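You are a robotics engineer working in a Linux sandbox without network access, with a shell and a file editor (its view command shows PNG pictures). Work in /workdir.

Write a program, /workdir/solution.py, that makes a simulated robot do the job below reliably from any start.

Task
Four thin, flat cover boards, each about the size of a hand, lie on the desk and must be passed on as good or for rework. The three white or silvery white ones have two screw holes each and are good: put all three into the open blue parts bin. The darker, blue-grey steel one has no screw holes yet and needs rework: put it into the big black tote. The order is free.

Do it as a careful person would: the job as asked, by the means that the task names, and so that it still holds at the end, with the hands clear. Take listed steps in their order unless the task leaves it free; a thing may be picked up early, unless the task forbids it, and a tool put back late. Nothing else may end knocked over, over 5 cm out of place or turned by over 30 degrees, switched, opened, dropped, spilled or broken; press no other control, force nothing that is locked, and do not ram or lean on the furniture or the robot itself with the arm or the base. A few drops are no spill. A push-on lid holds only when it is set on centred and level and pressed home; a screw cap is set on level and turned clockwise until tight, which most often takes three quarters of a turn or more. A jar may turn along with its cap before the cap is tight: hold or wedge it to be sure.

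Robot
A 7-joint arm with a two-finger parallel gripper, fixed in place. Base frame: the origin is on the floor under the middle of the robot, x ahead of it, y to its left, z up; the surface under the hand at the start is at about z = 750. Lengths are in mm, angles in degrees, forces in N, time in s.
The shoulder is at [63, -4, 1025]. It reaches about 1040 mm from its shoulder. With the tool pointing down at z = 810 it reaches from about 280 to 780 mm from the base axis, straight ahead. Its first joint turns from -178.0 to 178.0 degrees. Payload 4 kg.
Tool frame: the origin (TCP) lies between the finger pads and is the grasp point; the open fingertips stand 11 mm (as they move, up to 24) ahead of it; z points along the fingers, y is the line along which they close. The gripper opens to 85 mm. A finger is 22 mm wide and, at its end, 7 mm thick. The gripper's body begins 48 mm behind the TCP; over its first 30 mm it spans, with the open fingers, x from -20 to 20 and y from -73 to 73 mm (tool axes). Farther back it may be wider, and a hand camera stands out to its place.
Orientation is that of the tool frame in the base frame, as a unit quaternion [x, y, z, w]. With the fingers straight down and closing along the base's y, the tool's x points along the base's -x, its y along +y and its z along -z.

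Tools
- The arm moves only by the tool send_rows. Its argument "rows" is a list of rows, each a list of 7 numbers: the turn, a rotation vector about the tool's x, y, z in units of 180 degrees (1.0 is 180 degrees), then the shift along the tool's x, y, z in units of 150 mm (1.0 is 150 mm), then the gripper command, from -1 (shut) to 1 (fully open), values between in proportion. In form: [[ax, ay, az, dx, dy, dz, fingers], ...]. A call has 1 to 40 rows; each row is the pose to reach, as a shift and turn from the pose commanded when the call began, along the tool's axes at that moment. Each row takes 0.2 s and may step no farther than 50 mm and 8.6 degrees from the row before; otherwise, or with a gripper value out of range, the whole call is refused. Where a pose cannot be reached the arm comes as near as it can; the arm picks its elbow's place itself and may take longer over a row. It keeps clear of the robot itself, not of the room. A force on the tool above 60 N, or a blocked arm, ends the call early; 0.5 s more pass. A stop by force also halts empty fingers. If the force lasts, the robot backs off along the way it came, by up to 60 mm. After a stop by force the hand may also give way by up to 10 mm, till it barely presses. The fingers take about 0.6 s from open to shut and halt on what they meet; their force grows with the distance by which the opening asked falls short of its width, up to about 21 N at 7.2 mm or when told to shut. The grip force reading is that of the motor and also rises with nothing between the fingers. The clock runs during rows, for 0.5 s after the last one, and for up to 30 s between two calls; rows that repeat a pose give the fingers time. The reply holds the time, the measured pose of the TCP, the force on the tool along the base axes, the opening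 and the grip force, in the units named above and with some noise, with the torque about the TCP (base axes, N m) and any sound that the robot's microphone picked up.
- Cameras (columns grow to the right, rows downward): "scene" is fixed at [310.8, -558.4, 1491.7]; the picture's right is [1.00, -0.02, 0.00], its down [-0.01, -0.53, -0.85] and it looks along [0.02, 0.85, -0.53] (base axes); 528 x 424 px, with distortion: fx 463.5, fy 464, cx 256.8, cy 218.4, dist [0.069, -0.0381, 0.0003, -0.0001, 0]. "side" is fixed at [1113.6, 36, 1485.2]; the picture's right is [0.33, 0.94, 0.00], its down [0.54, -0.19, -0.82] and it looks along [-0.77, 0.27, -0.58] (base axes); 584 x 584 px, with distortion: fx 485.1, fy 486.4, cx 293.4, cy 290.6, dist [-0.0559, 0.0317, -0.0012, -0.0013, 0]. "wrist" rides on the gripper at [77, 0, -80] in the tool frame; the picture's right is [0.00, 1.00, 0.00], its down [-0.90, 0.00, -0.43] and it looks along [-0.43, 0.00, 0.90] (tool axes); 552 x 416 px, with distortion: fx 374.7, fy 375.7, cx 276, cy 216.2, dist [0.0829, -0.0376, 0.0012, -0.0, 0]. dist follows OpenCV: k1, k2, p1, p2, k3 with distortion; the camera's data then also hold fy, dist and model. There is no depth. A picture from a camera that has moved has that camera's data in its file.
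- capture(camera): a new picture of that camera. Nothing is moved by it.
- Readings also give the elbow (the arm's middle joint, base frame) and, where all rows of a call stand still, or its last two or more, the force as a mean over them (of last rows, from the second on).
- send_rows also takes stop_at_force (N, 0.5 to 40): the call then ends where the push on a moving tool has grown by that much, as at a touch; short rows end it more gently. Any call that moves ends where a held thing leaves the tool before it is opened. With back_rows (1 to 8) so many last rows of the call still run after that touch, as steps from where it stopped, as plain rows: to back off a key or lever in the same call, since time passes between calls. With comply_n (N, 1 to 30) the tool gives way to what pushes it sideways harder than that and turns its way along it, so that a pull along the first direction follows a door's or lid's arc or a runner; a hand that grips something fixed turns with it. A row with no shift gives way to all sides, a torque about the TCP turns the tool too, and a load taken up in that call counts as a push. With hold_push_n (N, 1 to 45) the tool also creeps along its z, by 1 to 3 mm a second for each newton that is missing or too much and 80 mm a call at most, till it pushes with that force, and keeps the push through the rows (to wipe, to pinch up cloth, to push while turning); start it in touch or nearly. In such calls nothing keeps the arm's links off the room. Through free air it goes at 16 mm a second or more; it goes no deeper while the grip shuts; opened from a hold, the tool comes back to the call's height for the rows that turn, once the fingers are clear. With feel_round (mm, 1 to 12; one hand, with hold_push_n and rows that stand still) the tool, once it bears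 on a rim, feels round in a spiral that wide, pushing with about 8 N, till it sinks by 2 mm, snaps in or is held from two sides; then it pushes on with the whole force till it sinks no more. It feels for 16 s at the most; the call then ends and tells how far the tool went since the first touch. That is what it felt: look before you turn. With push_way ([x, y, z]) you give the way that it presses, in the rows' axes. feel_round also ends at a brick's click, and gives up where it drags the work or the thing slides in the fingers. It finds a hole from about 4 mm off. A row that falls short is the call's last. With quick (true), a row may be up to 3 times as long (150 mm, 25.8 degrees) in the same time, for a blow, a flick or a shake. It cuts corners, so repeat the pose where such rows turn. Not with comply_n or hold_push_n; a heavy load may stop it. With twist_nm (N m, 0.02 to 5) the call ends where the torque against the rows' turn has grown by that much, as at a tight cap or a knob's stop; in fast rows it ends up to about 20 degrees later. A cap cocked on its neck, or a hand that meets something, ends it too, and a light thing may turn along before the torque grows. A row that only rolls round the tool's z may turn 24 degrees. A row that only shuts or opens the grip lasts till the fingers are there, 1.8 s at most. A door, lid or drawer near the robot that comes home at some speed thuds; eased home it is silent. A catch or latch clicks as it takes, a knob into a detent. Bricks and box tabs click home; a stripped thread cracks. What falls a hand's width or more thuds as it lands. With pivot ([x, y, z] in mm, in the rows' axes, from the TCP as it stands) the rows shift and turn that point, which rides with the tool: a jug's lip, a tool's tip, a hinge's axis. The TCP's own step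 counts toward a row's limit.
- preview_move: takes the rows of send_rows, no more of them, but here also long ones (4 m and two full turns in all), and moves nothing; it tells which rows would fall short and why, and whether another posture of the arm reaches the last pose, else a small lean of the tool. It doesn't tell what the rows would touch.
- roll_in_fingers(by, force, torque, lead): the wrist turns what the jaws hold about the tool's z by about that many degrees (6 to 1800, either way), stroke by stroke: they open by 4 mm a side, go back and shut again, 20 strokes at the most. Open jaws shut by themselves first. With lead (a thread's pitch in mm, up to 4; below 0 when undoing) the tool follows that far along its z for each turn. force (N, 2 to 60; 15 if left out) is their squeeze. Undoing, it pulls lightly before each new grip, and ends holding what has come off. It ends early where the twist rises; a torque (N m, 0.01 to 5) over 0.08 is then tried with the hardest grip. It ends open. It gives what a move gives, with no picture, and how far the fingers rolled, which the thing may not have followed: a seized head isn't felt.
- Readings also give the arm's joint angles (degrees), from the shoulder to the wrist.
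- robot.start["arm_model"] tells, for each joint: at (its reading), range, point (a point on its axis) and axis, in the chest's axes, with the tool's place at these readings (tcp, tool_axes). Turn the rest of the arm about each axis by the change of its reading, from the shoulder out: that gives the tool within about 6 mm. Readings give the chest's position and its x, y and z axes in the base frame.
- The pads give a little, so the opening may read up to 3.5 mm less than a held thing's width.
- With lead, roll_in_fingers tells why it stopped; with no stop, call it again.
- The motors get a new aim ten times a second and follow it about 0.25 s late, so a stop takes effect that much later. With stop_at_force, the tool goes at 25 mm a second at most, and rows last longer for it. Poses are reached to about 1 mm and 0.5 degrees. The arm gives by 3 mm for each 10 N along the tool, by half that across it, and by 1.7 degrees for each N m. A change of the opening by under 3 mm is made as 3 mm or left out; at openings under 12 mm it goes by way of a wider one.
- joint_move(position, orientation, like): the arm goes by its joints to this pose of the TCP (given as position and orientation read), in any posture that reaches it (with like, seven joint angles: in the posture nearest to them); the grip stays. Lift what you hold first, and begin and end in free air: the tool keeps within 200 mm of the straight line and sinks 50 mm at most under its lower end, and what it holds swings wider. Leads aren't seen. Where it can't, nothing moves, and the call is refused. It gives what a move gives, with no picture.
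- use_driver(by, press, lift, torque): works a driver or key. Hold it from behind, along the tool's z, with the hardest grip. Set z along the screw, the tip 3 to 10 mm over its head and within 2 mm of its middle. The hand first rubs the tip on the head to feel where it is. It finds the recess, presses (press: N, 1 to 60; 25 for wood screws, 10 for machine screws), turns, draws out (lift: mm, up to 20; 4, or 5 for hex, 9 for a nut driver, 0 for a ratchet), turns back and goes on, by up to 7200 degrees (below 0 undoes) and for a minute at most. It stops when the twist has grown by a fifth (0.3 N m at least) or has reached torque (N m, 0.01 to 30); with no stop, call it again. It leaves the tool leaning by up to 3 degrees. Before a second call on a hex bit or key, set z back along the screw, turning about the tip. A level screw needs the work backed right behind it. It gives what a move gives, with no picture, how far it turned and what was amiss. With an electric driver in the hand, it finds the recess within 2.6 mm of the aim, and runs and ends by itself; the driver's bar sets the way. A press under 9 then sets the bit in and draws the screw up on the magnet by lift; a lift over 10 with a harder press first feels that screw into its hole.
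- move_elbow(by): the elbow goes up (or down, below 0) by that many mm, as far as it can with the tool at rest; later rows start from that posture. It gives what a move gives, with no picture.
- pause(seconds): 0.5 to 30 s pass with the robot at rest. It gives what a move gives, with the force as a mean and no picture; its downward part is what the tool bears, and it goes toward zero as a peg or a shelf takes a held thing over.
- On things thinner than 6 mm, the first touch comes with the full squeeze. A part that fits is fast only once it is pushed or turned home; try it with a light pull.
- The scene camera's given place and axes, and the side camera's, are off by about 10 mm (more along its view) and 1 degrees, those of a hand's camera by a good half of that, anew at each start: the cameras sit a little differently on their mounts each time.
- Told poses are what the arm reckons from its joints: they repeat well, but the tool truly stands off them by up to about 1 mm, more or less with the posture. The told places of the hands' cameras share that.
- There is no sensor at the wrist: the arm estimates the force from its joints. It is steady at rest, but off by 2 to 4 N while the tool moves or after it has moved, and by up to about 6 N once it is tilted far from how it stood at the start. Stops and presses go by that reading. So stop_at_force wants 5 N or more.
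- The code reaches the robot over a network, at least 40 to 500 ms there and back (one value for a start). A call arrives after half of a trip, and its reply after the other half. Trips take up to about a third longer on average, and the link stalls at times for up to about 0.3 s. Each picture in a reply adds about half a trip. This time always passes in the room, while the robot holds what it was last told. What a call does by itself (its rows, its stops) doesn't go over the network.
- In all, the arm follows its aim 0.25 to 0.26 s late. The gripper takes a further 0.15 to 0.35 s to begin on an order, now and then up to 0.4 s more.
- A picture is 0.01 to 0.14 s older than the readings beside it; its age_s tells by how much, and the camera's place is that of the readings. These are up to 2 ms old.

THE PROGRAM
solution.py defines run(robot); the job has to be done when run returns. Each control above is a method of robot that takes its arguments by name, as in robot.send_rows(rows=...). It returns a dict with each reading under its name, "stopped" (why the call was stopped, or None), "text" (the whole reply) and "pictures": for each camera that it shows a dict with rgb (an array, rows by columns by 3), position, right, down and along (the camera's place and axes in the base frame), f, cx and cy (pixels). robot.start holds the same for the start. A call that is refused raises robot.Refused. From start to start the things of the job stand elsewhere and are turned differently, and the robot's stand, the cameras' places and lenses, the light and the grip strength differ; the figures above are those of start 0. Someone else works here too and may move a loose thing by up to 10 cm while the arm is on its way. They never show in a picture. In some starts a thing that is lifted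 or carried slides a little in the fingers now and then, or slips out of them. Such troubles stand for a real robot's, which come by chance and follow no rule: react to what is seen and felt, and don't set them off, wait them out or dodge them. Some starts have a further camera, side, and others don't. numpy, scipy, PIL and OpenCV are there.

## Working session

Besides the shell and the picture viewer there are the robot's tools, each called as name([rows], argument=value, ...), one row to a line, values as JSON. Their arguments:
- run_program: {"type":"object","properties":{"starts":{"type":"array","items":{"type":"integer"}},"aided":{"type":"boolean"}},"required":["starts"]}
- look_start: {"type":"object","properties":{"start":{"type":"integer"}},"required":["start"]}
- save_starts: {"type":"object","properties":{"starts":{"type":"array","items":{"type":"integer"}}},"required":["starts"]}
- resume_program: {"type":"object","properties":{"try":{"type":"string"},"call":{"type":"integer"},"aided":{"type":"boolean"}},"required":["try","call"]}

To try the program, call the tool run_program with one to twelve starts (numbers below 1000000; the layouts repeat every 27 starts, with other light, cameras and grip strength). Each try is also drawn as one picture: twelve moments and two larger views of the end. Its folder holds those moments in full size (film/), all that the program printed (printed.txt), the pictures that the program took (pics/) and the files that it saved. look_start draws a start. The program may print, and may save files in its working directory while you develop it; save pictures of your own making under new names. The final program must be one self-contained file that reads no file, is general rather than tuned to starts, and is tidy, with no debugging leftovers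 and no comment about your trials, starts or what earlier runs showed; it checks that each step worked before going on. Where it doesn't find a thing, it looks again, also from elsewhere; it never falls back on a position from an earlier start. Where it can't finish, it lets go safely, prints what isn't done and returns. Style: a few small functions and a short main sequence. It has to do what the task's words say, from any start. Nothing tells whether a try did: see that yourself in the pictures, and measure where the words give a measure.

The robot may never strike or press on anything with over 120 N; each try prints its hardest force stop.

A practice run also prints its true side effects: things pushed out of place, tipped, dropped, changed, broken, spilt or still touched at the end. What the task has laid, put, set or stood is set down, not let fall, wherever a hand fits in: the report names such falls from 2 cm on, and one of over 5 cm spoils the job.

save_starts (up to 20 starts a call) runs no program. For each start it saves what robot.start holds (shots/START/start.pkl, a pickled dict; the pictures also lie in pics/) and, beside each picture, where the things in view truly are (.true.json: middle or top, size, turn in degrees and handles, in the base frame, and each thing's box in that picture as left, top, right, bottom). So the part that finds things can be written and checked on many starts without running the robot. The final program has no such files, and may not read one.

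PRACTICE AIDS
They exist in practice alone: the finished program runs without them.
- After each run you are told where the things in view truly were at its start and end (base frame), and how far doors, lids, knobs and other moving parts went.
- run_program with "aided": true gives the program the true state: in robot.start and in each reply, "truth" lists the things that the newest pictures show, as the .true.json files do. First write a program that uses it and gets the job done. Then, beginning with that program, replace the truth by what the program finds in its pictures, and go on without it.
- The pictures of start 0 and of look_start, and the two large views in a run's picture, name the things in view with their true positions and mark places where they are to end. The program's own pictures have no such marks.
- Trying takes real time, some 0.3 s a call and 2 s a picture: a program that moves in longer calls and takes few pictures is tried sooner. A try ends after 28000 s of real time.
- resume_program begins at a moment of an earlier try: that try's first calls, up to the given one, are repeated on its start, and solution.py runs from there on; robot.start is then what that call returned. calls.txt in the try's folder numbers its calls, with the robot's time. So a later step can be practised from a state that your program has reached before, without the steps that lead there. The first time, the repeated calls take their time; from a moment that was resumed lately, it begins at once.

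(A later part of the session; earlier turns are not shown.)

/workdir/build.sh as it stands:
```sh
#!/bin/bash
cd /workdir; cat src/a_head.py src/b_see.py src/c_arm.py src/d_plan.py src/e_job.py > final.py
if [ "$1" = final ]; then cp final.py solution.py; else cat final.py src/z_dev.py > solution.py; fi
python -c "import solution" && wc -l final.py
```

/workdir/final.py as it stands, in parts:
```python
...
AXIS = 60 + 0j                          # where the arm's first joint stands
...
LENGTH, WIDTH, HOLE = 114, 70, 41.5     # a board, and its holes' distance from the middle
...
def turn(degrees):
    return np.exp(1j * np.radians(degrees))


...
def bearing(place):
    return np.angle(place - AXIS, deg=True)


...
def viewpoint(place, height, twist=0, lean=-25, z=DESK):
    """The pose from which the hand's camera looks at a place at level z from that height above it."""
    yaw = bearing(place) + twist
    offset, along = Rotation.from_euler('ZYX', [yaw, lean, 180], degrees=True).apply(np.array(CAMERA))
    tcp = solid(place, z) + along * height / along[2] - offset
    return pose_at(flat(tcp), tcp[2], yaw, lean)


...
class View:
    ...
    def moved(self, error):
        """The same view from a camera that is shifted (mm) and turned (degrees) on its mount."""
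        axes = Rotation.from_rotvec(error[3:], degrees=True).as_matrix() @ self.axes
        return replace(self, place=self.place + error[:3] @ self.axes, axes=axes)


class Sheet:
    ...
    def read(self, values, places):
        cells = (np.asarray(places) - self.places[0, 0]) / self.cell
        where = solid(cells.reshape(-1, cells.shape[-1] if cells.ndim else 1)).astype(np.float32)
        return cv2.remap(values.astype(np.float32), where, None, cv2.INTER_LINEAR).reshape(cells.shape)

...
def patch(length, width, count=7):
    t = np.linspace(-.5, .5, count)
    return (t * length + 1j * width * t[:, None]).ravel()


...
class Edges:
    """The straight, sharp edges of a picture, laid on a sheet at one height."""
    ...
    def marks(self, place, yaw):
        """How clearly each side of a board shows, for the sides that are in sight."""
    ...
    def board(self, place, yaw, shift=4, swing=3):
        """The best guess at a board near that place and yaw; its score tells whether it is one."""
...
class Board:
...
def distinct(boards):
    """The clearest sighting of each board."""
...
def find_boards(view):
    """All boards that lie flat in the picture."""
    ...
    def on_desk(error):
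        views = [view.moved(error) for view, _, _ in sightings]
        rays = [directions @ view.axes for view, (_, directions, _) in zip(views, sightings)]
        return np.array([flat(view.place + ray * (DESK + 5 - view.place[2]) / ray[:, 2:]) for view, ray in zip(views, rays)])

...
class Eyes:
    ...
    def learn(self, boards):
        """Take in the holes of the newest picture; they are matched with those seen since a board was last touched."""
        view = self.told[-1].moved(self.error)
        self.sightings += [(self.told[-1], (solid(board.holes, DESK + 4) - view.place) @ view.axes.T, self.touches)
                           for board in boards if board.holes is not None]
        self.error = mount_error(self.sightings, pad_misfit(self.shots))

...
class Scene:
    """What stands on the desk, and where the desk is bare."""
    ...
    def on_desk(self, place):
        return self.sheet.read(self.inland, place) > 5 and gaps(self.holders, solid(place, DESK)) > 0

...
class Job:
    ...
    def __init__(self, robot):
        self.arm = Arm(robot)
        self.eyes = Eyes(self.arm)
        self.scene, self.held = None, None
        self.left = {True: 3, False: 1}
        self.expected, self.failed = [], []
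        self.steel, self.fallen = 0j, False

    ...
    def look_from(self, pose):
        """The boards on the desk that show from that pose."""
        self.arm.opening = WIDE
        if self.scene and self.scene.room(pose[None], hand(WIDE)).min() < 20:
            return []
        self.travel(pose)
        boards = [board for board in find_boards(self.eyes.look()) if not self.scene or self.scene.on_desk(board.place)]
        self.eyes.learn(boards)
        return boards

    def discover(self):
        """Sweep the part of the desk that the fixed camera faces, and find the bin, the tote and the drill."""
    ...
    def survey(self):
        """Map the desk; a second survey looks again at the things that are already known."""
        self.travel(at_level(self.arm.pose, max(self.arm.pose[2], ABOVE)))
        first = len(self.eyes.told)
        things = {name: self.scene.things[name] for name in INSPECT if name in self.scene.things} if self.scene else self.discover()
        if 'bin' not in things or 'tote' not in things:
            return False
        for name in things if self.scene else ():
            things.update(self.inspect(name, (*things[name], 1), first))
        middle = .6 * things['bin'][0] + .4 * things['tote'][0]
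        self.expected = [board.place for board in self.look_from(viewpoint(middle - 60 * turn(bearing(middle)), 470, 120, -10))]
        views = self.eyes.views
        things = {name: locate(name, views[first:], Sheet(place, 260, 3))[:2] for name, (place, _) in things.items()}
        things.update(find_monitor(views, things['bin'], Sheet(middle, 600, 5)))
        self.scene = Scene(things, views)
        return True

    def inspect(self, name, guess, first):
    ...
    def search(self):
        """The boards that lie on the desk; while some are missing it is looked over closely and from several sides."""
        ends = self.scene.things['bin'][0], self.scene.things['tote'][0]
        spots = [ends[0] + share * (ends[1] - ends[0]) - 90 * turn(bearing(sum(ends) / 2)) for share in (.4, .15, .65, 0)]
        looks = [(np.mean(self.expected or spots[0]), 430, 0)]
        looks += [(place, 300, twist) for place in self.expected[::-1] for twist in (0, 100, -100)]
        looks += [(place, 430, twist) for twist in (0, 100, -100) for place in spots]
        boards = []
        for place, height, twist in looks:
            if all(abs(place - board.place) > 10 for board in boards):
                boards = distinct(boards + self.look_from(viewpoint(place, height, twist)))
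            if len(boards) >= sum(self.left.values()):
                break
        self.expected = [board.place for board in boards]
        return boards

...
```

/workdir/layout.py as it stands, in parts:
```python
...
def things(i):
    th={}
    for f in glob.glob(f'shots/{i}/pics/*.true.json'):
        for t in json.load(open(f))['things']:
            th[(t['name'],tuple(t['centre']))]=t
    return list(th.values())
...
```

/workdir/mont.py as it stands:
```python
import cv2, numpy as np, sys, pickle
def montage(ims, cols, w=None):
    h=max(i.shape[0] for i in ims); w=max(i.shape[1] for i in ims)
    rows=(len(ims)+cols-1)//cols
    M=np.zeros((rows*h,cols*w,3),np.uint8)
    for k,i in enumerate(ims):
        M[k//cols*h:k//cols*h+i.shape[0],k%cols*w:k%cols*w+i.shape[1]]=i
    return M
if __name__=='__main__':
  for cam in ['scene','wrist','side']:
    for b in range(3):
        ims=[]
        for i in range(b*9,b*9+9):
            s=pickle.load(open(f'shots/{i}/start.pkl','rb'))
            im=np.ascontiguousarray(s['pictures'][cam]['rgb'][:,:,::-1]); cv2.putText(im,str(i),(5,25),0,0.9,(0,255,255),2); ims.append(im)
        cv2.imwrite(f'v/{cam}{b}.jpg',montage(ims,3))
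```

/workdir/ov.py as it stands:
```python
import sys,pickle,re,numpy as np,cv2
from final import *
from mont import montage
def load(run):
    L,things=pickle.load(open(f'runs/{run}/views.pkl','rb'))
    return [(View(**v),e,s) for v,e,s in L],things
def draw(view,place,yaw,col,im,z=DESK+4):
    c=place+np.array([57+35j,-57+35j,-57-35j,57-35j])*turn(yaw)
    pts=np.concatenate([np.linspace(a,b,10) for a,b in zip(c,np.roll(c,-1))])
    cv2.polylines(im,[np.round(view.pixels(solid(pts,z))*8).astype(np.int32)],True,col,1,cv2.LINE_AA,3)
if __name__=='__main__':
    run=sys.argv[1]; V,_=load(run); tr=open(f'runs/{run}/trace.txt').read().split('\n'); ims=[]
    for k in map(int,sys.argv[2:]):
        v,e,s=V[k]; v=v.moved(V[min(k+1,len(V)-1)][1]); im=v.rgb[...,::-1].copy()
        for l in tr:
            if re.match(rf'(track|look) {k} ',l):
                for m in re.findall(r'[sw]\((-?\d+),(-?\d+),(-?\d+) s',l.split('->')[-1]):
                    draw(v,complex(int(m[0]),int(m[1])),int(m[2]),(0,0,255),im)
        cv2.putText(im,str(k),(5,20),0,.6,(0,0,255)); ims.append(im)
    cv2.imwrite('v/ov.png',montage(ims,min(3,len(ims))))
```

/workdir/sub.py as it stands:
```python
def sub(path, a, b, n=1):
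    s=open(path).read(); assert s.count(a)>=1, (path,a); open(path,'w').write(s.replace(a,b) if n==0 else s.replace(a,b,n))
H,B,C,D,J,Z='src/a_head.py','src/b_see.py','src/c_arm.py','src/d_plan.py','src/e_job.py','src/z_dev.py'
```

View /workdir/v/ov.png

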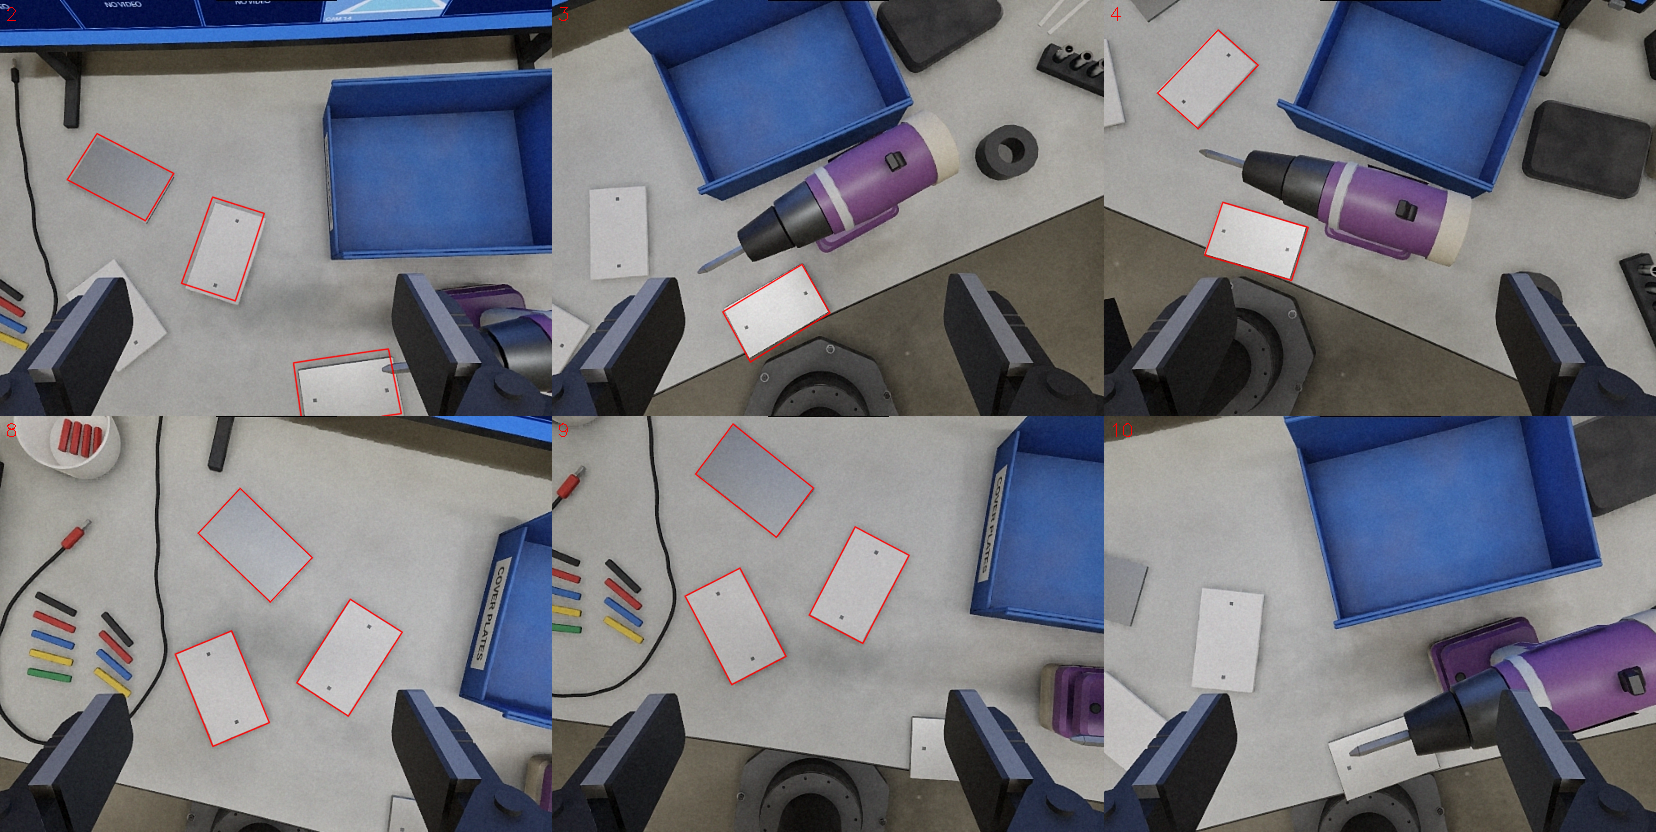

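```bash
cd /workdir && cat > t5.py <<'E'
from ov import *
import final
V,_=load('021_start280')
old=Edges.board
def b(self,*a,**k):
    r=old(self,*a,**k); inside = r.place + patch(LENGTH - 20, WIDTH - 20, 11) * turn(r.yaw)
    print(f'   {"sw"[int(r.good)]}({r.place.real:.0f},{r.place.imag:.0f},{r.yaw:.0f}) {r.score:.2f} {r.whole} {np.round(self.marks(r.place,r.yaw),2)} sm {np.percentile(self.sheet.read(self.strength, inside), 75):.3f} bright {self.bright}'); return r
Edges.board=b
for k in (10,):
    v,e,s=V[k]; print(k); print(len(find_boards(v.moved(e))))
E
python t5.py; python ov.py 021_start280 12 14 16 18 20 23
```

```text
10
   w(396,203,138) 0.00 True [0.73 0.64 0.68 0.08] sm 0.101 bright 173.0
   w(415,425,26) 0.83 False [0.87 0.85 0.79] sm 0.006 bright 173.0
   w(384,218,147) 0.00 True [0.24 0.14 0.02 0.42] sm 0.068 bright 173.0
   w(432,177,132) 0.00 True [0.59 0.04 0.01 0.31] sm 0.100 bright 173.0
   s(444,146,58) 0.00 True [0.38 0.12 0.86 0.07] sm 0.085 bright 173.0
   s(662,112,141) 0.19 True [0.72 0.25 0.15 0.03] sm 0.013 bright 173.0
   w(412,193,142) 0.00 False [0.79 0.64 0.01 0.02] sm 0.105 bright 173.0
   w(647,124,139) 0.22 False [0.77 0.56 0.05 0.1 ] sm 0.017 bright 173.0
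   s(351,289,46) 0.20 True [0.04 0.18 0.19 0.96] sm 0.006 bright 173.0
   w(364,199,48) 0.00 True [0.52 0.04 0.7 ] sm 0.114 bright 173.0
   s(320,288,136) 0.27 False [0.97 0.   0.42] sm 0.006 bright 173.0
   s(735,84,50) 0.56 False [0.32 0.81 0.65] sm 0.008 bright 173.0
   w(476,190,46) 0.00 False [0.31 0.37 0.01 0.66] sm 0.092 bright 173.0
   s(744,139,136) 0.00 True [0.16 0.04 0.88 0.02] sm 0.078 bright 173.0
   s(412,222,51) 0.00 True [0.02 0.36 0.04 0.9 ] sm 0.066 bright 173.0
   w(622,150,136) 0.00 False [0.5  0.88 0.02 0.12] sm 0.057 bright 173.0
   w(428,83,137) 0.00 False [0.08 0.89 0.56] sm 0.018 bright 173.0
   w(635,137,136) 0.19 False [0.53 0.88 0.03 0.05] sm 0.021 bright 173.0
   s(489,251,53) 0.16 True [0.06 0.01 0.49 0.52] sm 0.018 bright 173.0
   s(469,265,50) 0.20 True [0.05 0.07 0.67 0.77] sm 0.014 bright 173.0
   s(444,415,117) 0.19 True [0.05 0.64 0.81 0.02] sm 0.009 bright 173.0
   s(498,245,55) 0.21 True [0.01 0.19 0.28 0.75] sm 0.022 bright 173.0
   s(479,258,53) 0.14 True [0.02 0.   0.47 0.37] sm 0.015 bright 173.0
   w(599,300,46) 0.00 False [0.08 0.13 0.25 0.86] sm 0.026 bright 173.0
0
```

View /workdir/v/ov.png

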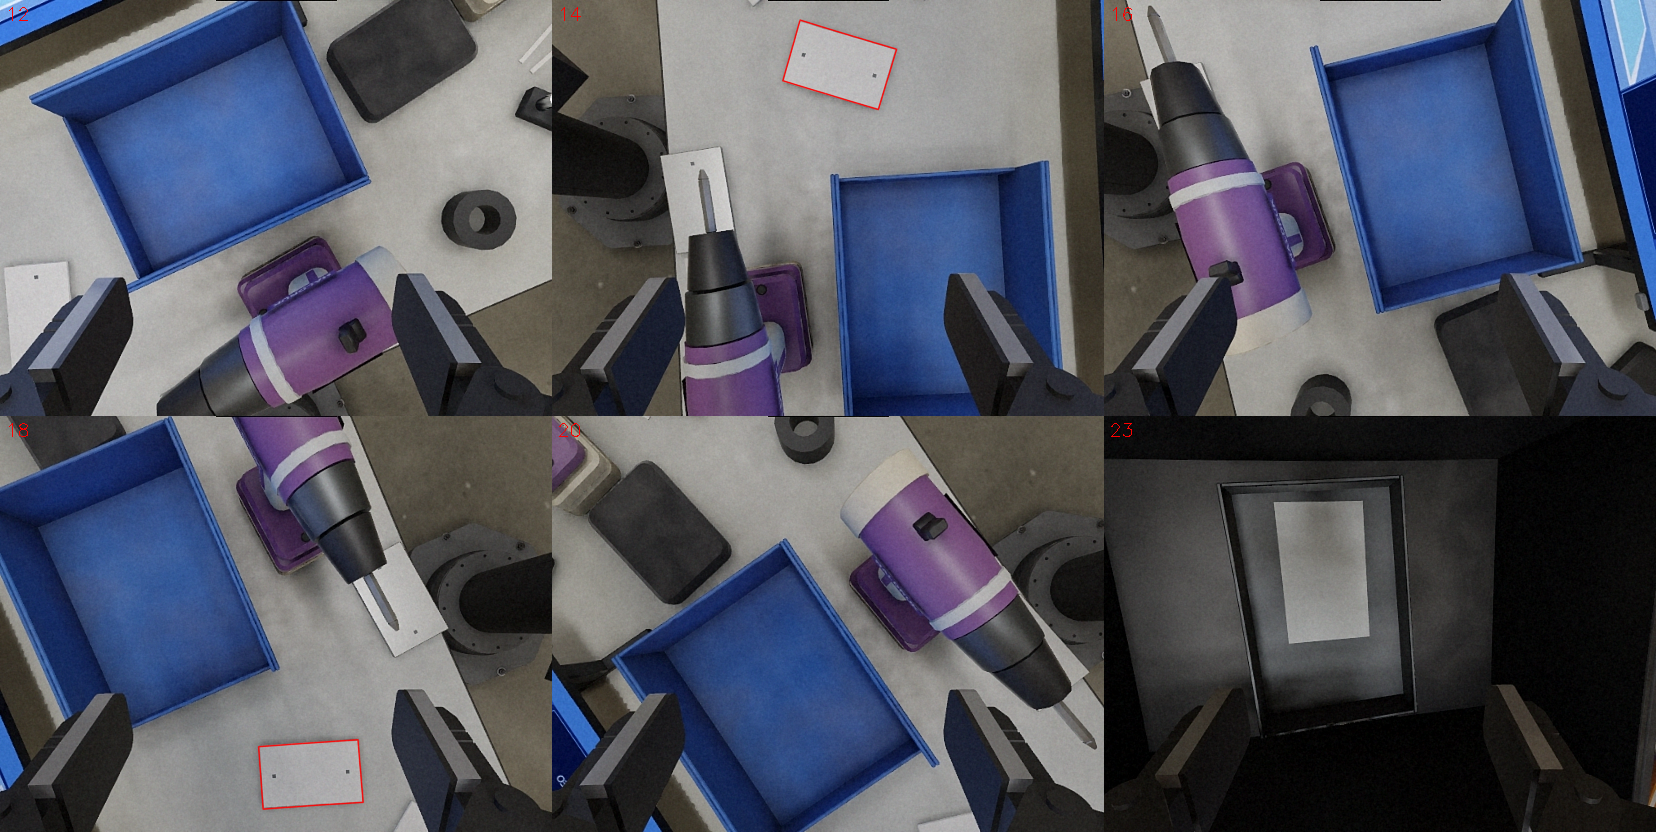

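```bash
cd /workdir && cat > e3.py <<'E'
from sub import *
sub(J,'''        ends = self.scene.things['bin'][0], self.scene.things['tote'][0]
        spots = [ends[0] + share * (ends[1] - ends[0]) - 90 * turn(bearing(sum(ends) / 2)) for share in (.4, .15, .65, 0)]
''','''        first, last = (bearing(self.scene.things[name][0]) for name in ('bin', 'tote'))
        spots = [AXIS + radius * turn(first + share * (last - first)) for share in (.4, 0, .75, -.3) for radius in (400, 600)]
''')
sub(J,'''        self.eyes.learn(boards)
        return boards
''','''        self.eyes.learn(boards)
        self.sighted += boards
        return boards
''')
sub(J,'''        self.expected, self.failed = [], []''','''        self.sighted, self.expected, self.failed = [], [], []''')
sub(J,'''        first = len(self.eyes.told)
''','''        first, self.sighted = len(self.eyes.told), []
''')
sub(J,'''        self.expected = [board.place for board in self.look_from(viewpoint(middle - 60 * turn(bearing(middle)), 470, 120, -10))]
''','''        self.look_from(viewpoint(middle - 60 * turn(bearing(middle)), 470, 120, -10))
''')
sub(J,'''        self.scene = Scene(things, views)
''','''        self.scene = Scene(things, views)
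        self.expected = [board.place for board in distinct(self.sighted) if self.scene.on_desk(board.place)]
''')
E
python e3.py && ./build.sh; grep -n "def survey" -A 22 final.py
```

```text
996 final.py
769:    def survey(self):
770-        """Map the desk; a second survey looks again at the things that are already known."""
771-        self.travel(at_level(self.arm.pose, max(self.arm.pose[2], ABOVE)))
772-        first, self.sighted = len(self.eyes.told), []
773-        things = {name: self.scene.things[name] for name in INSPECT if name in self.scene.things} if self.scene else self.discover()
774-        if 'bin' not in things or 'tote' not in things:
775-            return False
776-        for name in things if self.scene else ():
777-            things.update(self.inspect(name, (*things[name], 1), first))
778-        middle = .6 * things['bin'][0] + .4 * things['tote'][0]
779-        self.look_from(viewpoint(middle - 60 * turn(bearing(middle)), 470, 120, -10))
780-        views = self.eyes.views
781-        things = {name: locate(name, views[first:], Sheet(place, 260, 3))[:2] for name, (place, _) in things.items()}
782-        things.update(find_monitor(views, things['bin'], Sheet(middle, 600, 5)))
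783-        self.scene = Scene(things, views)
784-        self.expected = [board.place for board in distinct(self.sighted) if self.scene.on_desk(board.place)]
785-        return True
786-
787-    def inspect(self, name, guess, first):
788-        """Look at a thing from above, and from other sides until it shows clearly."""
789-        place, _, score = guess
790-        z, height, lean, least, clear = INSPECT[name]
791-        for count, twist in enumerate((0, 50, -50), 1):
```

run_program(starts=[280,290,292,293,294,295], aided=true)

```text
start 280: the program ran to its end; ended at 281 s after 114 calls; force stops 0; side effects: none; picture: runs/022_start280/film.png
truly, at the start (base frame, mm): blank cover plate middle [274.0, 470.0, 752.0], turned 171.0 degrees; cover plates bin middle [654.0, 301.0, 795.0], turned -135.0 degrees; steel blank plate middle [391.0, 589.0, 751.0], turned -74.0 degrees; black storage tote middle [3.0, 774.0, 835.0], turned -132.0 degrees; blank cover plate middle [416.0, 424.0, 752.0], turned 116.0 degrees; blank cover plate middle [397.0, 204.0, 752.0], turned 51.0 degrees; purple cordless drill chuck middle [484.0, 221.0, 943.0], turned to -0.0 degrees (shut 0.0, open 360.0); heat shrink sleeve middle [170.0, 542.0, 752.0], turned -69.0 degrees; purple cordless drill trigger middle [536.0, 177.0, 901.0], slid to -0.0 (shut 0.0, open 8.0); heat shrink sleeve middle [182.0, 558.0, 752.0], turned -73.0 degrees; purple cordless drill direction switch middle [567.0, 151.0, 975.0], turned to 20.0 degrees (shut -20.0, open 20.0); heat shrink sleeve middle [194.0, 574.0, 752.0], turned -77.0 degrees; heat shrink sleeve middle [206.0, 590.0, 752.0], turned -81.0 degrees
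truly, at the end (base frame, mm): blank cover plate middle [658.0, 303.0, 756.0], turned 45.0 degrees; cover plates bin middle [654.0, 301.0, 795.0], turned -135.0 degrees; steel blank plate middle [-17.0, 792.0, 758.0], turned -42.0 degrees; black storage tote middle [3.0, 774.0, 835.0], turned -132.0 degrees; blank cover plate middle [659.0, 303.0, 761.0], turned 45.0 degrees; blank cover plate middle [658.0, 301.0, 766.0], turned 45.0 degrees; purple cordless drill chuck middle [484.0, 221.0, 943.0], turned to -0.0 degrees (shut 0.0, open 360.0); purple cordless drill direction switch middle [567.0, 151.0, 975.0], turned to 20.0 degrees (shut -20.0, open 20.0); purple cordless drill middle [549.0, 166.0, 883.0], turned -130.0 degrees; heat shrink sleeve middle [170.0, 542.0, 752.0], turned -69.0 degrees; drill battery pack middle [547.0, 168.0, 772.0], turned -130.0 degrees; heat shrink sleeve middle [182.0, 558.0, 752.0], turned -73.0 degrees; heat shrink sleeve middle [194.0, 574.0, 752.0], turned -77.0 degrees; heat shrink sleeve middle [206.0, 590.0, 752.0], turned -81.0 degrees
truly, parts that move: purple cordless drill chuck turns from 0 (shut) to 360 (open) degrees: -0 at the start, -0 to -0 on the way, -0 at the end; purple cordless drill trigger slides from 0 (shut) to 8 (open) mm: -0 at the start, -0 to -0 on the way, -0 at the end; purple cordless drill direction switch turns from -20 (shut) to 20 (open) degrees: 20 at the start, 20 to 20 on the way, 20 at the end; telephone one key slides from 0 (shut) to 3 (open) mm: -0 at the start, -0 to -0 on the way, -0 at the end; telephone four key slides from 0 (shut) to 3 (open) mm: -0 at the start, -0 to -0 on the way, -0 at the end; telephone seven key slides from 0 (shut) to 3 (open) mm: -0 at the start, -0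 to -0 on the way, -0 at the end; telephone star key slides from 0 (shut) to 3 (open) mm: -0 at the start, -0 to -0 on the way, -0 at the end; telephone two key slides from 0 (shut) to 3 (open) mm: -0 at the start, -0 to -0 on the way, -0 at the end
straight survey picks trestle put0 put5 c0.89 pickw put1 c1.33 pickw put5 c1.30 slide pickw put10 c1.19 cpu39

start 290: the program ran to its end; ended at 355 s after 143 calls; force stops 0; side effects: none; picture: runs/022_start290/film.png
truly, at the start (base frame, mm): blank cover plate middle [278.0, 261.0, 752.0], turned 50.0 degrees; cover plates bin middle [689.0, 195.0, 795.0], turned -135.0 degrees; steel blank plate middle [358.0, 428.0, 751.0], turned 78.0 degrees; black storage tote middle [39.0, 668.0, 835.0], turned -132.0 degrees; blank cover plate middle [504.0, 385.0, 752.0], turned -40.0 degrees; blank cover plate middle [426.0, 264.0, 752.0], turned 38.0 degrees; purple cordless drill chuck middle [519.0, 114.0, 943.0], turned to -0.0 degrees (shut 0.0, open 360.0); purple cordless drill direction switch middle [602.0, 45.0, 975.0], turned to 20.0 degrees (shut -20.0, open 20.0); purple cordless drill trigger middle [571.0, 71.0, 901.0], slid to -0.0 (shut 0.0, open 8.0); purple cordless drill middle [585.0, 60.0, 883.0], turned -130.0 degrees
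truly, at the end (base frame, mm): blank cover plate middle [695.0, 197.0, 761.0], turned 45.0 degrees; cover plates bin middle [690.0, 195.0, 795.0], turned -135.0 degrees; steel blank plate middle [32.0, 677.0, 758.0], turned 138.0 degrees; black storage tote middle [39.0, 668.0, 835.0], turned -132.0 degrees; blank cover plate middle [693.0, 199.0, 766.0], turned -135.0 degrees; blank cover plate middle [696.0, 196.0, 756.0], turned 45.0 degrees; purple cordless drill chuck middle [519.0, 114.0, 943.0], turned to -0.0 degrees (shut 0.0, open 360.0); heat shrink sleeve middle [205.0, 436.0, 752.0], turned -69.0 degrees; purple cordless drill direction switch middle [602.0, 45.0, 975.0], turned to 20.0 degrees (shut -20.0, open 20.0); heat shrink sleeve middle [217.0, 452.0, 752.0], turned -73.0 degrees; heat shrink sleeve middle [229.0, 468.0, 752.0], turned -77.0 degrees; purple cordless drill middle [585.0, 60.0, 883.0], turned -130.0 degrees; heat shrink sleeve middle [241.0, 484.0, 752.0], turned -81.0 degrees; black test lead middle [230.0, 509.0, 752.0]; heat shrink sleeve middle [150.0, 479.0, 752.0], turned -43.0 degrees; heat shrink sleeve middle [162.0, 496.0, 752.0], turned -47.0 degrees
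truly, parts that move: purple cordless drill chuck turns from 0 (shut) to 360 (open) degrees: -0 at the start, -0 to -0 on the way, -0 at the end; purple cordless drill direction switch turns from -20 (shut) to 20 (open) degrees: 20 at the start, 20 to 20 on the way, 20 at the end; purple cordless drill trigger slides from 0 (shut) to 8 (open) mm: -0 at the start, -0 to -0 on the way, -0 at the end; stubby impact driver chuck turns from 0 (shut) to 360 (open) degrees: -0 at the start, -0 to -0 on the way, -0 at the end; monitor power key slides from 0 (shut) to 3 (open) mm: -0 at the start, -0 to -0 on the way, -0 at the end; telephone one key slides from 0 (shut) to 3 (open) mm: -0 at the start, -0 to -0 on the way, -0 at the end; telephone two key slides from 0 (shut) to 3 (open) mm: -0 at the start, -0 to -0 on the way, -0 at the end; telephone four key slides from 0 (shut) to 3 (open) mm: -0 at the start, -0 to -0 on the way, -0 at the end
straight straight straight straight straight survey straight picks trestle put0 put0 c0.89 MISSw pickw put0 c1.31 pickw put5 c1.29 slide pickw put10 c1.30 cpu52

start 292: the program ran to its end; ended at 326 s after 126 calls; force stops 0; side effects: none; picture: runs/022_start292/film.png
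truly, at the start (base frame, mm): blank cover plate middle [290.0, 447.0, 752.0], turned -59.0 degrees; cover plates bin middle [689.0, 336.0, 795.0], turned -135.0 degrees; steel blank plate middle [371.0, 573.0, 751.0], turned -162.0 degrees; black storage tote middle [39.0, 810.0, 835.0], turned -132.0 degrees; blank cover plate middle [522.0, 465.0, 752.0], turned 62.0 degrees; blank cover plate middle [448.0, 307.0, 752.0], turned -106.0 degrees; purple cordless drill chuck middle [519.0, 256.0, 943.0], turned to -0.0 degrees (shut 0.0, open 360.0); purple cordless drill direction switch middle [602.0, 186.0, 975.0], turned to 20.0 degrees (shut -20.0, open 20.0); purple cordless drill trigger middle [571.0, 212.0, 901.0], slid to -0.0 (shut 0.0, open 8.0); purple cordless drill middle [585.0, 201.0, 883.0], turned -130.0 degrees
truly, at the end (base frame, mm): blank cover plate middle [692.0, 338.0, 756.0], turned -135.0 degrees; cover plates bin middle [690.0, 336.0, 795.0], turned -135.0 degrees; steel blank plate middle [29.0, 824.0, 758.0], turned 137.0 degrees; black storage tote middle [39.0, 810.0, 835.0], turned -132.0 degrees; blank cover plate middle [714.0, 316.0, 761.0], turned 44.0 degrees; blank cover plate middle [692.0, 337.0, 766.0], turned -136.0 degrees; purple cordless drill chuck middle [519.0, 256.0, 943.0], turned to -0.0 degrees (shut 0.0, open 360.0); purple cordless drill direction switch middle [602.0, 186.0, 975.0], turned to 20.0 degrees (shut -20.0, open 20.0); purple cordless drill middle [585.0, 201.0, 883.0], turned -130.0 degrees; heat shrink sleeve middle [205.0, 577.0, 752.0], turned -69.0 degrees; drill battery pack middle [582.0, 203.0, 772.0], turned -130.0 degrees; heat shrink sleeve middle [217.0, 593.0, 752.0], turned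 -73.0 degrees
truly, parts that move: purple cordless drill chuck turns from 0 (shut) to 360 (open) degrees: -0 at the start, -0 to -0 on the way, -0 at the end; purple cordless drill direction switch turns from -20 (shut) to 20 (open) degrees: 20 at the start, 20 to 20 on the way, 20 at the end; purple cordless drill trigger slides from 0 (shut) to 8 (open) mm: -0 at the start, -0 to -0 on the way, -0 at the end; stubby impact driver chuck turns from 0 (shut) to 360 (open) degrees: -0 at the start, -0 to -0 on the way, -0 at the end; monitor power key slides from 0 (shut) to 3 (open) mm: -0 at the start, -0 to -0 on the way, -0 at the end; telephone one key slides from 0 (shut) to 3 (open) mm: -0 at the start, -0 to -0 on the way, -0 at the end; telephone two key slides from 0 (shut) to 3 (open) mm: -0 at the start, -0 to -0 on the way, -0 at the end; telephone three key slides from 0 (shut) to 3 (open) mm: -0 at the start, -0 to -0 on the way, -0 at the end
survey picks trestle put1 put13 c0.85 MISSw pickw put1 c1.17 pickw put6 c1.05 slide pickw put10 c1.15 cpu45

start 293: the program ran to its end; ended at 791 s after 313 calls; force stops 0; side effects: none; picture: runs/022_start293/film.png
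truly, at the start (base frame, mm): blank cover plate middle [247.0, 429.0, 752.0], turned 52.0 degrees; cover plates bin middle [689.0, 336.0, 795.0], turned -135.0 degrees; steel blank plate middle [388.0, 530.0, 751.0], turned 58.0 degrees; black storage tote middle [39.0, 810.0, 835.0], turned -132.0 degrees; blank cover plate middle [482.0, 431.0, 752.0], turned 138.0 degrees; blank cover plate middle [353.0, 329.0, 752.0], turned 62.0 degrees; purple cordless drill chuck middle [519.0, 256.0, 943.0], turned to -0.0 degrees (shut 0.0, open 360.0); purple cordless drill direction switch middle [602.0, 186.0, 975.0], turned to 20.0 degrees (shut -20.0, open 20.0); purple cordless drill trigger middle [571.0, 212.0, 901.0], slid to -0.0 (shut 0.0, open 8.0); purple cordless drill middle [585.0, 201.0, 883.0], turned -130.0 degrees
truly, at the end (base frame, mm): blank cover plate middle [691.0, 334.0, 761.0], turned 45.0 degrees; cover plates bin middle [690.0, 336.0, 795.0], turned -135.0 degrees; steel blank plate middle [26.0, 824.0, 758.0], turned -43.0 degrees; black storage tote middle [39.0, 810.0, 835.0], turned -132.0 degrees; blank cover plate middle [690.0, 336.0, 766.0], turned 45.0 degrees; blank cover plate middle [691.0, 336.0, 756.0], turned 45.0 degrees; purple cordless drill direction switch middle [602.0, 186.0, 975.0], turned to 20.0 degrees (shut -20.0, open 20.0); purple cordless drill middle [585.0, 201.0, 883.0], turned -130.0 degrees; purple cordless drill chuck middle [519.0, 256.0, 943.0], turned to -0.0 degrees (shut 0.0, open 360.0); stubby impact driver chuck middle [934.0, 158.0, 943.0], turned to -0.0 degrees (shut 0.0, open 360.0); drill battery pack middle [582.0, 203.0, 772.0], turned -130.0 degrees; black tape roll middle [721.0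, 42.0, 765.0], turned -135.0 degrees; six millimetre hex socket middle [860.0, 24.0, 775.0], turned -135.0 degrees; bit wallet middle [863.0, 184.0, 761.0], turned -127.0 degrees; seven millimetre hex socket middle [858.0, 1.0, 775.0], turned -135.0 degrees; stubby impact driver middle [993.0, 116.0, 883.0], turned -125.0 degrees
truly, parts that move: purple cordless drill chuck turns from 0 (shut) to 360 (open) degrees: -0 at the start, -0 to -0 on the way, -0 at the end; purple cordless drill direction switch turns from -20 (shut) to 20 (open) degrees: 20 at the start, 20 to 20 on the way, 20 at the end; purple cordless drill trigger slides from 0 (shut) to 8 (open) mm: -0 at the start, -0 to -0 on the way, -0 at the end; stubby impact driver chuck turns from 0 (shut) to 360 (open) degrees: -0 at the start, -0 to -0 on the way, -0 at the end; monitor power key slides from 0 (shut) to 3 (open) mm: -0 at the start, -0 to -0 on the way, -0 at the end; telephone one key slides from 0 (shut) to 3 (open) mm: -0 at the start, -0 to -0 on the way, -0 at the end; telephone two key slides from 0 (shut) to 3 (open) mm: -0 at the start, -0 to -0 on the way, -0 at the end; telephone three key slides from 0 (shut) to 3 (open) mm: -0 at the start, -0 to -0 on the way, -0 at the end
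Not done: 1 board(s) not seen into the tote.
survey picks trestle put0 put13 c0.00 c0.00 c0.00 pickw put1 c0.89 straight pickw put6 c0.90 straight pickw put10 c1.28 cpu212

start 294: the program ran to its end; ended at 513 s after 223 calls; force stops 0; side effects: none; picture: runs/022_start294/film.png
truly, at the start (base frame, mm): blank cover plate middle [342.0, 366.0, 752.0], turned 133.0 degrees; cover plates bin middle [760.0, 265.0, 795.0], turned -135.0 degrees; steel blank plate middle [488.0, 530.0, 751.0], turned -45.0 degrees; black storage tote middle [110.0, 739.0, 835.0], turned -132.0 degrees; blank cover plate middle [520.0, 386.0, 752.0], turned 20.0 degrees; blank cover plate middle [479.0, 235.0, 752.0], turned -36.0 degrees; purple cordless drill chuck middle [590.0, 185.0, 943.0], turned to -0.0 degrees (shut 0.0, open 360.0); heat shrink sleeve middle [276.0, 506.0, 752.0], turned -69.0 degrees; heat shrink sleeve middle [288.0, 523.0, 752.0], turned -73.0 degrees; heat shrink sleeve middle [300.0, 539.0, 752.0], turned -77.0 degrees; heat shrink sleeve middle [312.0, 555.0, 752.0], turned -81.0 degrees; heat shrink sleeve middle [221.0, 550.0, 752.0], turned -43.0 degrees; purple cordless drill trigger middle [642.0, 141.0, 901.0], slid to -0.0 (shut 0.0, open 8.0); heat shrink sleeve middle [233.0, 566.0, 752.0], turned -47.0 degrees; black test lead middle [301.0, 580.0, 752.0]; purple cordless drill direction switch middle [673.0, 116.0, 975.0], turned to 20.0 degrees (shut -20.0, open 20.0)
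truly, at the end (base frame, mm): blank cover plate middle [764.0, 263.0, 756.0], turned 44.0 degrees; cover plates bin middle [760.0, 265.0, 795.0], turned -135.0 degrees; steel blank plate middle [97.0, 753.0, 758.0], turned -41.0 degrees; black storage tote middle [110.0, 739.0, 835.0], turned -132.0 degrees; blank cover plate middle [763.0, 263.0, 761.0], turned -135.0 degrees; blank cover plate middle [764.0, 263.0, 766.0], turned 45.0 degrees; purple cordless drill chuck middle [590.0, 185.0, 943.0], turned to -0.0 degrees (shut 0.0, open 360.0); heat shrink sleeve middle [276.0, 506.0, 752.0], turned -69.0 degrees; purple cordless drill direction switch middle [673.0, 116.0, 975.0], turned to 20.0 degrees (shut -20.0, open 20.0); heat shrink sleeve middle [288.0, 523.0, 752.0], turned -73.0 degrees; purple cordless drill middle [655.0, 130.0, 883.0], turned -130.0 degrees; heat shrink sleeve middle [300.0, 539.0, 752.0], turned -77.0 degrees; heat shrink sleeve middle [312.0, 555.0, 752.0], turned -81.0 degrees; heat shrink sleeve middle [221.0, 550.0, 752.0], turned -43.0 degrees; heat shrink sleeve middle [233.0, 566.0, 752.0], turned -47.0 degrees; black test lead middle [301.0, 580.0, 752.0]
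truly, parts that move: purple cordless drill chuck turns from 0 (shut) to 360 (open) degrees: -0 at the start, -0 to -0 on the way, -0 at the end; purple cordless drill trigger slides from 0 (shut) to 8 (open) mm: -0 at the start, -0 to -0 on the way, -0 at the end; purple cordless drill direction switch turns from -20 (shut) to 20 (open) degrees: 20 at the start, 20 to 20 on the way, 20 at the end; telephone one key slides from 0 (shut) to 3 (open) mm: -0 at the start, -0 to -0 on the way, -0 at the end; telephone four key slides from 0 (shut) to 3 (open) mm: -0 at the start, -0 to -0 on the way, -0 at the end; telephone seven key slides from 0 (shut) to 3 (open) mm: -0 at the start, -0 to -0 on the way, -0 at the end; telephone two key slides from 0 (shut) to 3 (open) mm: -0 at the start, -0 to -0 on the way, -0 at the end; stubby impact driver chuck turns from 0 (shut) to 360 (open) degrees: -0 at the start, -0 to -0 on the way, -0 at the end
survey picks trestle LOST[484 403 821] NOPUT straight straight short[477 419 781] picks trestle put-2 put0 c0.90 LOST[320 344 793] pickw MISSw pickw put8 c1.27 pickw put7 c1.29 pickw LOST[529 326 955] NOPUT pickw LOST[572 405 939] NOPUT FACEDOWN picks put11 c0.90 cpu96

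start 295: the program ran to its end; ended at 337 s after 134 calls; force stops 0; side effects: none; picture: runs/022_start295/film.png
truly, at the start (base frame, mm): blank cover plate middle [250.0, 364.0, 752.0], turned -122.0 degrees; cover plates bin middle [689.0, 265.0, 795.0], turned -135.0 degrees; steel blank plate middle [371.0, 482.0, 751.0], turned -99.0 degrees; black storage tote middle [39.0, 739.0, 835.0], turned -132.0 degrees; blank cover plate middle [556.0, 417.0, 752.0], turned -138.0 degrees; blank cover plate middle [414.0, 296.0, 752.0], turned -14.0 degrees; purple cordless drill direction switch middle [602.0, 116.0, 975.0], turned to 20.0 degrees (shut -20.0, open 20.0); purple cordless drill chuck middle [519.0, 185.0, 943.0], turned to -0.0 degrees (shut 0.0, open 360.0); purple cordless drill trigger middle [571.0, 142.0, 901.0], slid to -0.0 (shut 0.0, open 8.0); purple cordless drill middle [585.0, 130.0, 883.0], turned -130.0 degrees; drill battery pack middle [582.0, 132.0, 772.0], turned -130.0 degrees; black tape roll middle [721.0, -28.0, 765.0], turned -135.0 degrees
truly, at the end (base frame, mm): blank cover plate middle [693.0, 264.0, 756.0], turned -135.0 degrees; cover plates bin middle [690.0, 265.0, 795.0], turned -135.0 degrees; steel blank plate middle [32.0, 742.0, 758.0], turned 138.0 degrees; black storage tote middle [39.0, 739.0, 835.0], turned -132.0 degrees; blank cover plate middle [713.0, 242.0, 766.0], turned -135.0 degrees; blank cover plate middle [694.0, 265.0, 761.0], turned 45.0 degrees; purple cordless drill chuck middle [519.0, 185.0, 943.0], turned to -0.0 degrees (shut 0.0, open 360.0); purple cordless drill trigger middle [571.0, 142.0, 901.0], slid to -0.0 (shut 0.0, open 8.0); purple cordless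 drill direction switch middle [602.0, 116.0, 975.0], turned to 20.0 degrees (shut -20.0, open 20.0); purple cordless drill middle [585.0, 130.0, 883.0], turned -130.0 degrees; heat shrink sleeve middle [205.0, 506.0, 752.0], turned -69.0 degrees; heat shrink sleeve middle [217.0, 523.0, 752.0], turned -73.0 degrees; heat shrink sleeve middle [229.0, 539.0, 752.0], turned -77.0 degrees; heat shrink sleeve middle [241.0, 555.0, 752.0], turned -81.0 degrees; black test lead middle [230.0, 580.0, 752.0]; heat shrink sleeve middle [150.0, 550.0, 752.0], turned -43.0 degrees
truly, parts that move: purple cordless drill direction switch turns from -20 (shut) to 20 (open) degrees: 20 at the start, 20 to 20 on the way, 20 at the end; purple cordless drill chuck turns from 0 (shut) to 360 (open) degrees: -0 at the start, -0 to -0 on the way, -0 at the end; purple cordless drill trigger slides from 0 (shut) to 8 (open) mm: -0 at the start, -0 to -0 on the way, -0 at the end; telephone one key slides from 0 (shut) to 3 (open) mm: -0 at the start, -0 to -0 on the way, -0 at the end; telephone four key slides from 0 (shut) to 3 (open) mm: -0 at the start, -0 to -0 on the way, -0 at the end; telephone seven key slides from 0 (shut) to 3 (open) mm: -0 at the start, -0 to -0 on the way, -0 at the end; telephone two key slides from 0 (shut) to 3 (open) mm: -0 at the start, -0 to -0 on the way, -0 at the end; telephone star key slides from 0 (shut) to 3 (open) mm: -0 at the start, -0 to -0 on the way, -0 at the end
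straight straight survey straight picks trestle put0 put4 c0.87 MISSw pickw put0 c1.29 pickw LOST[483 393 912] NOPUT pickw put5 c1.24 pickw put10 c1.13 cpu45
```

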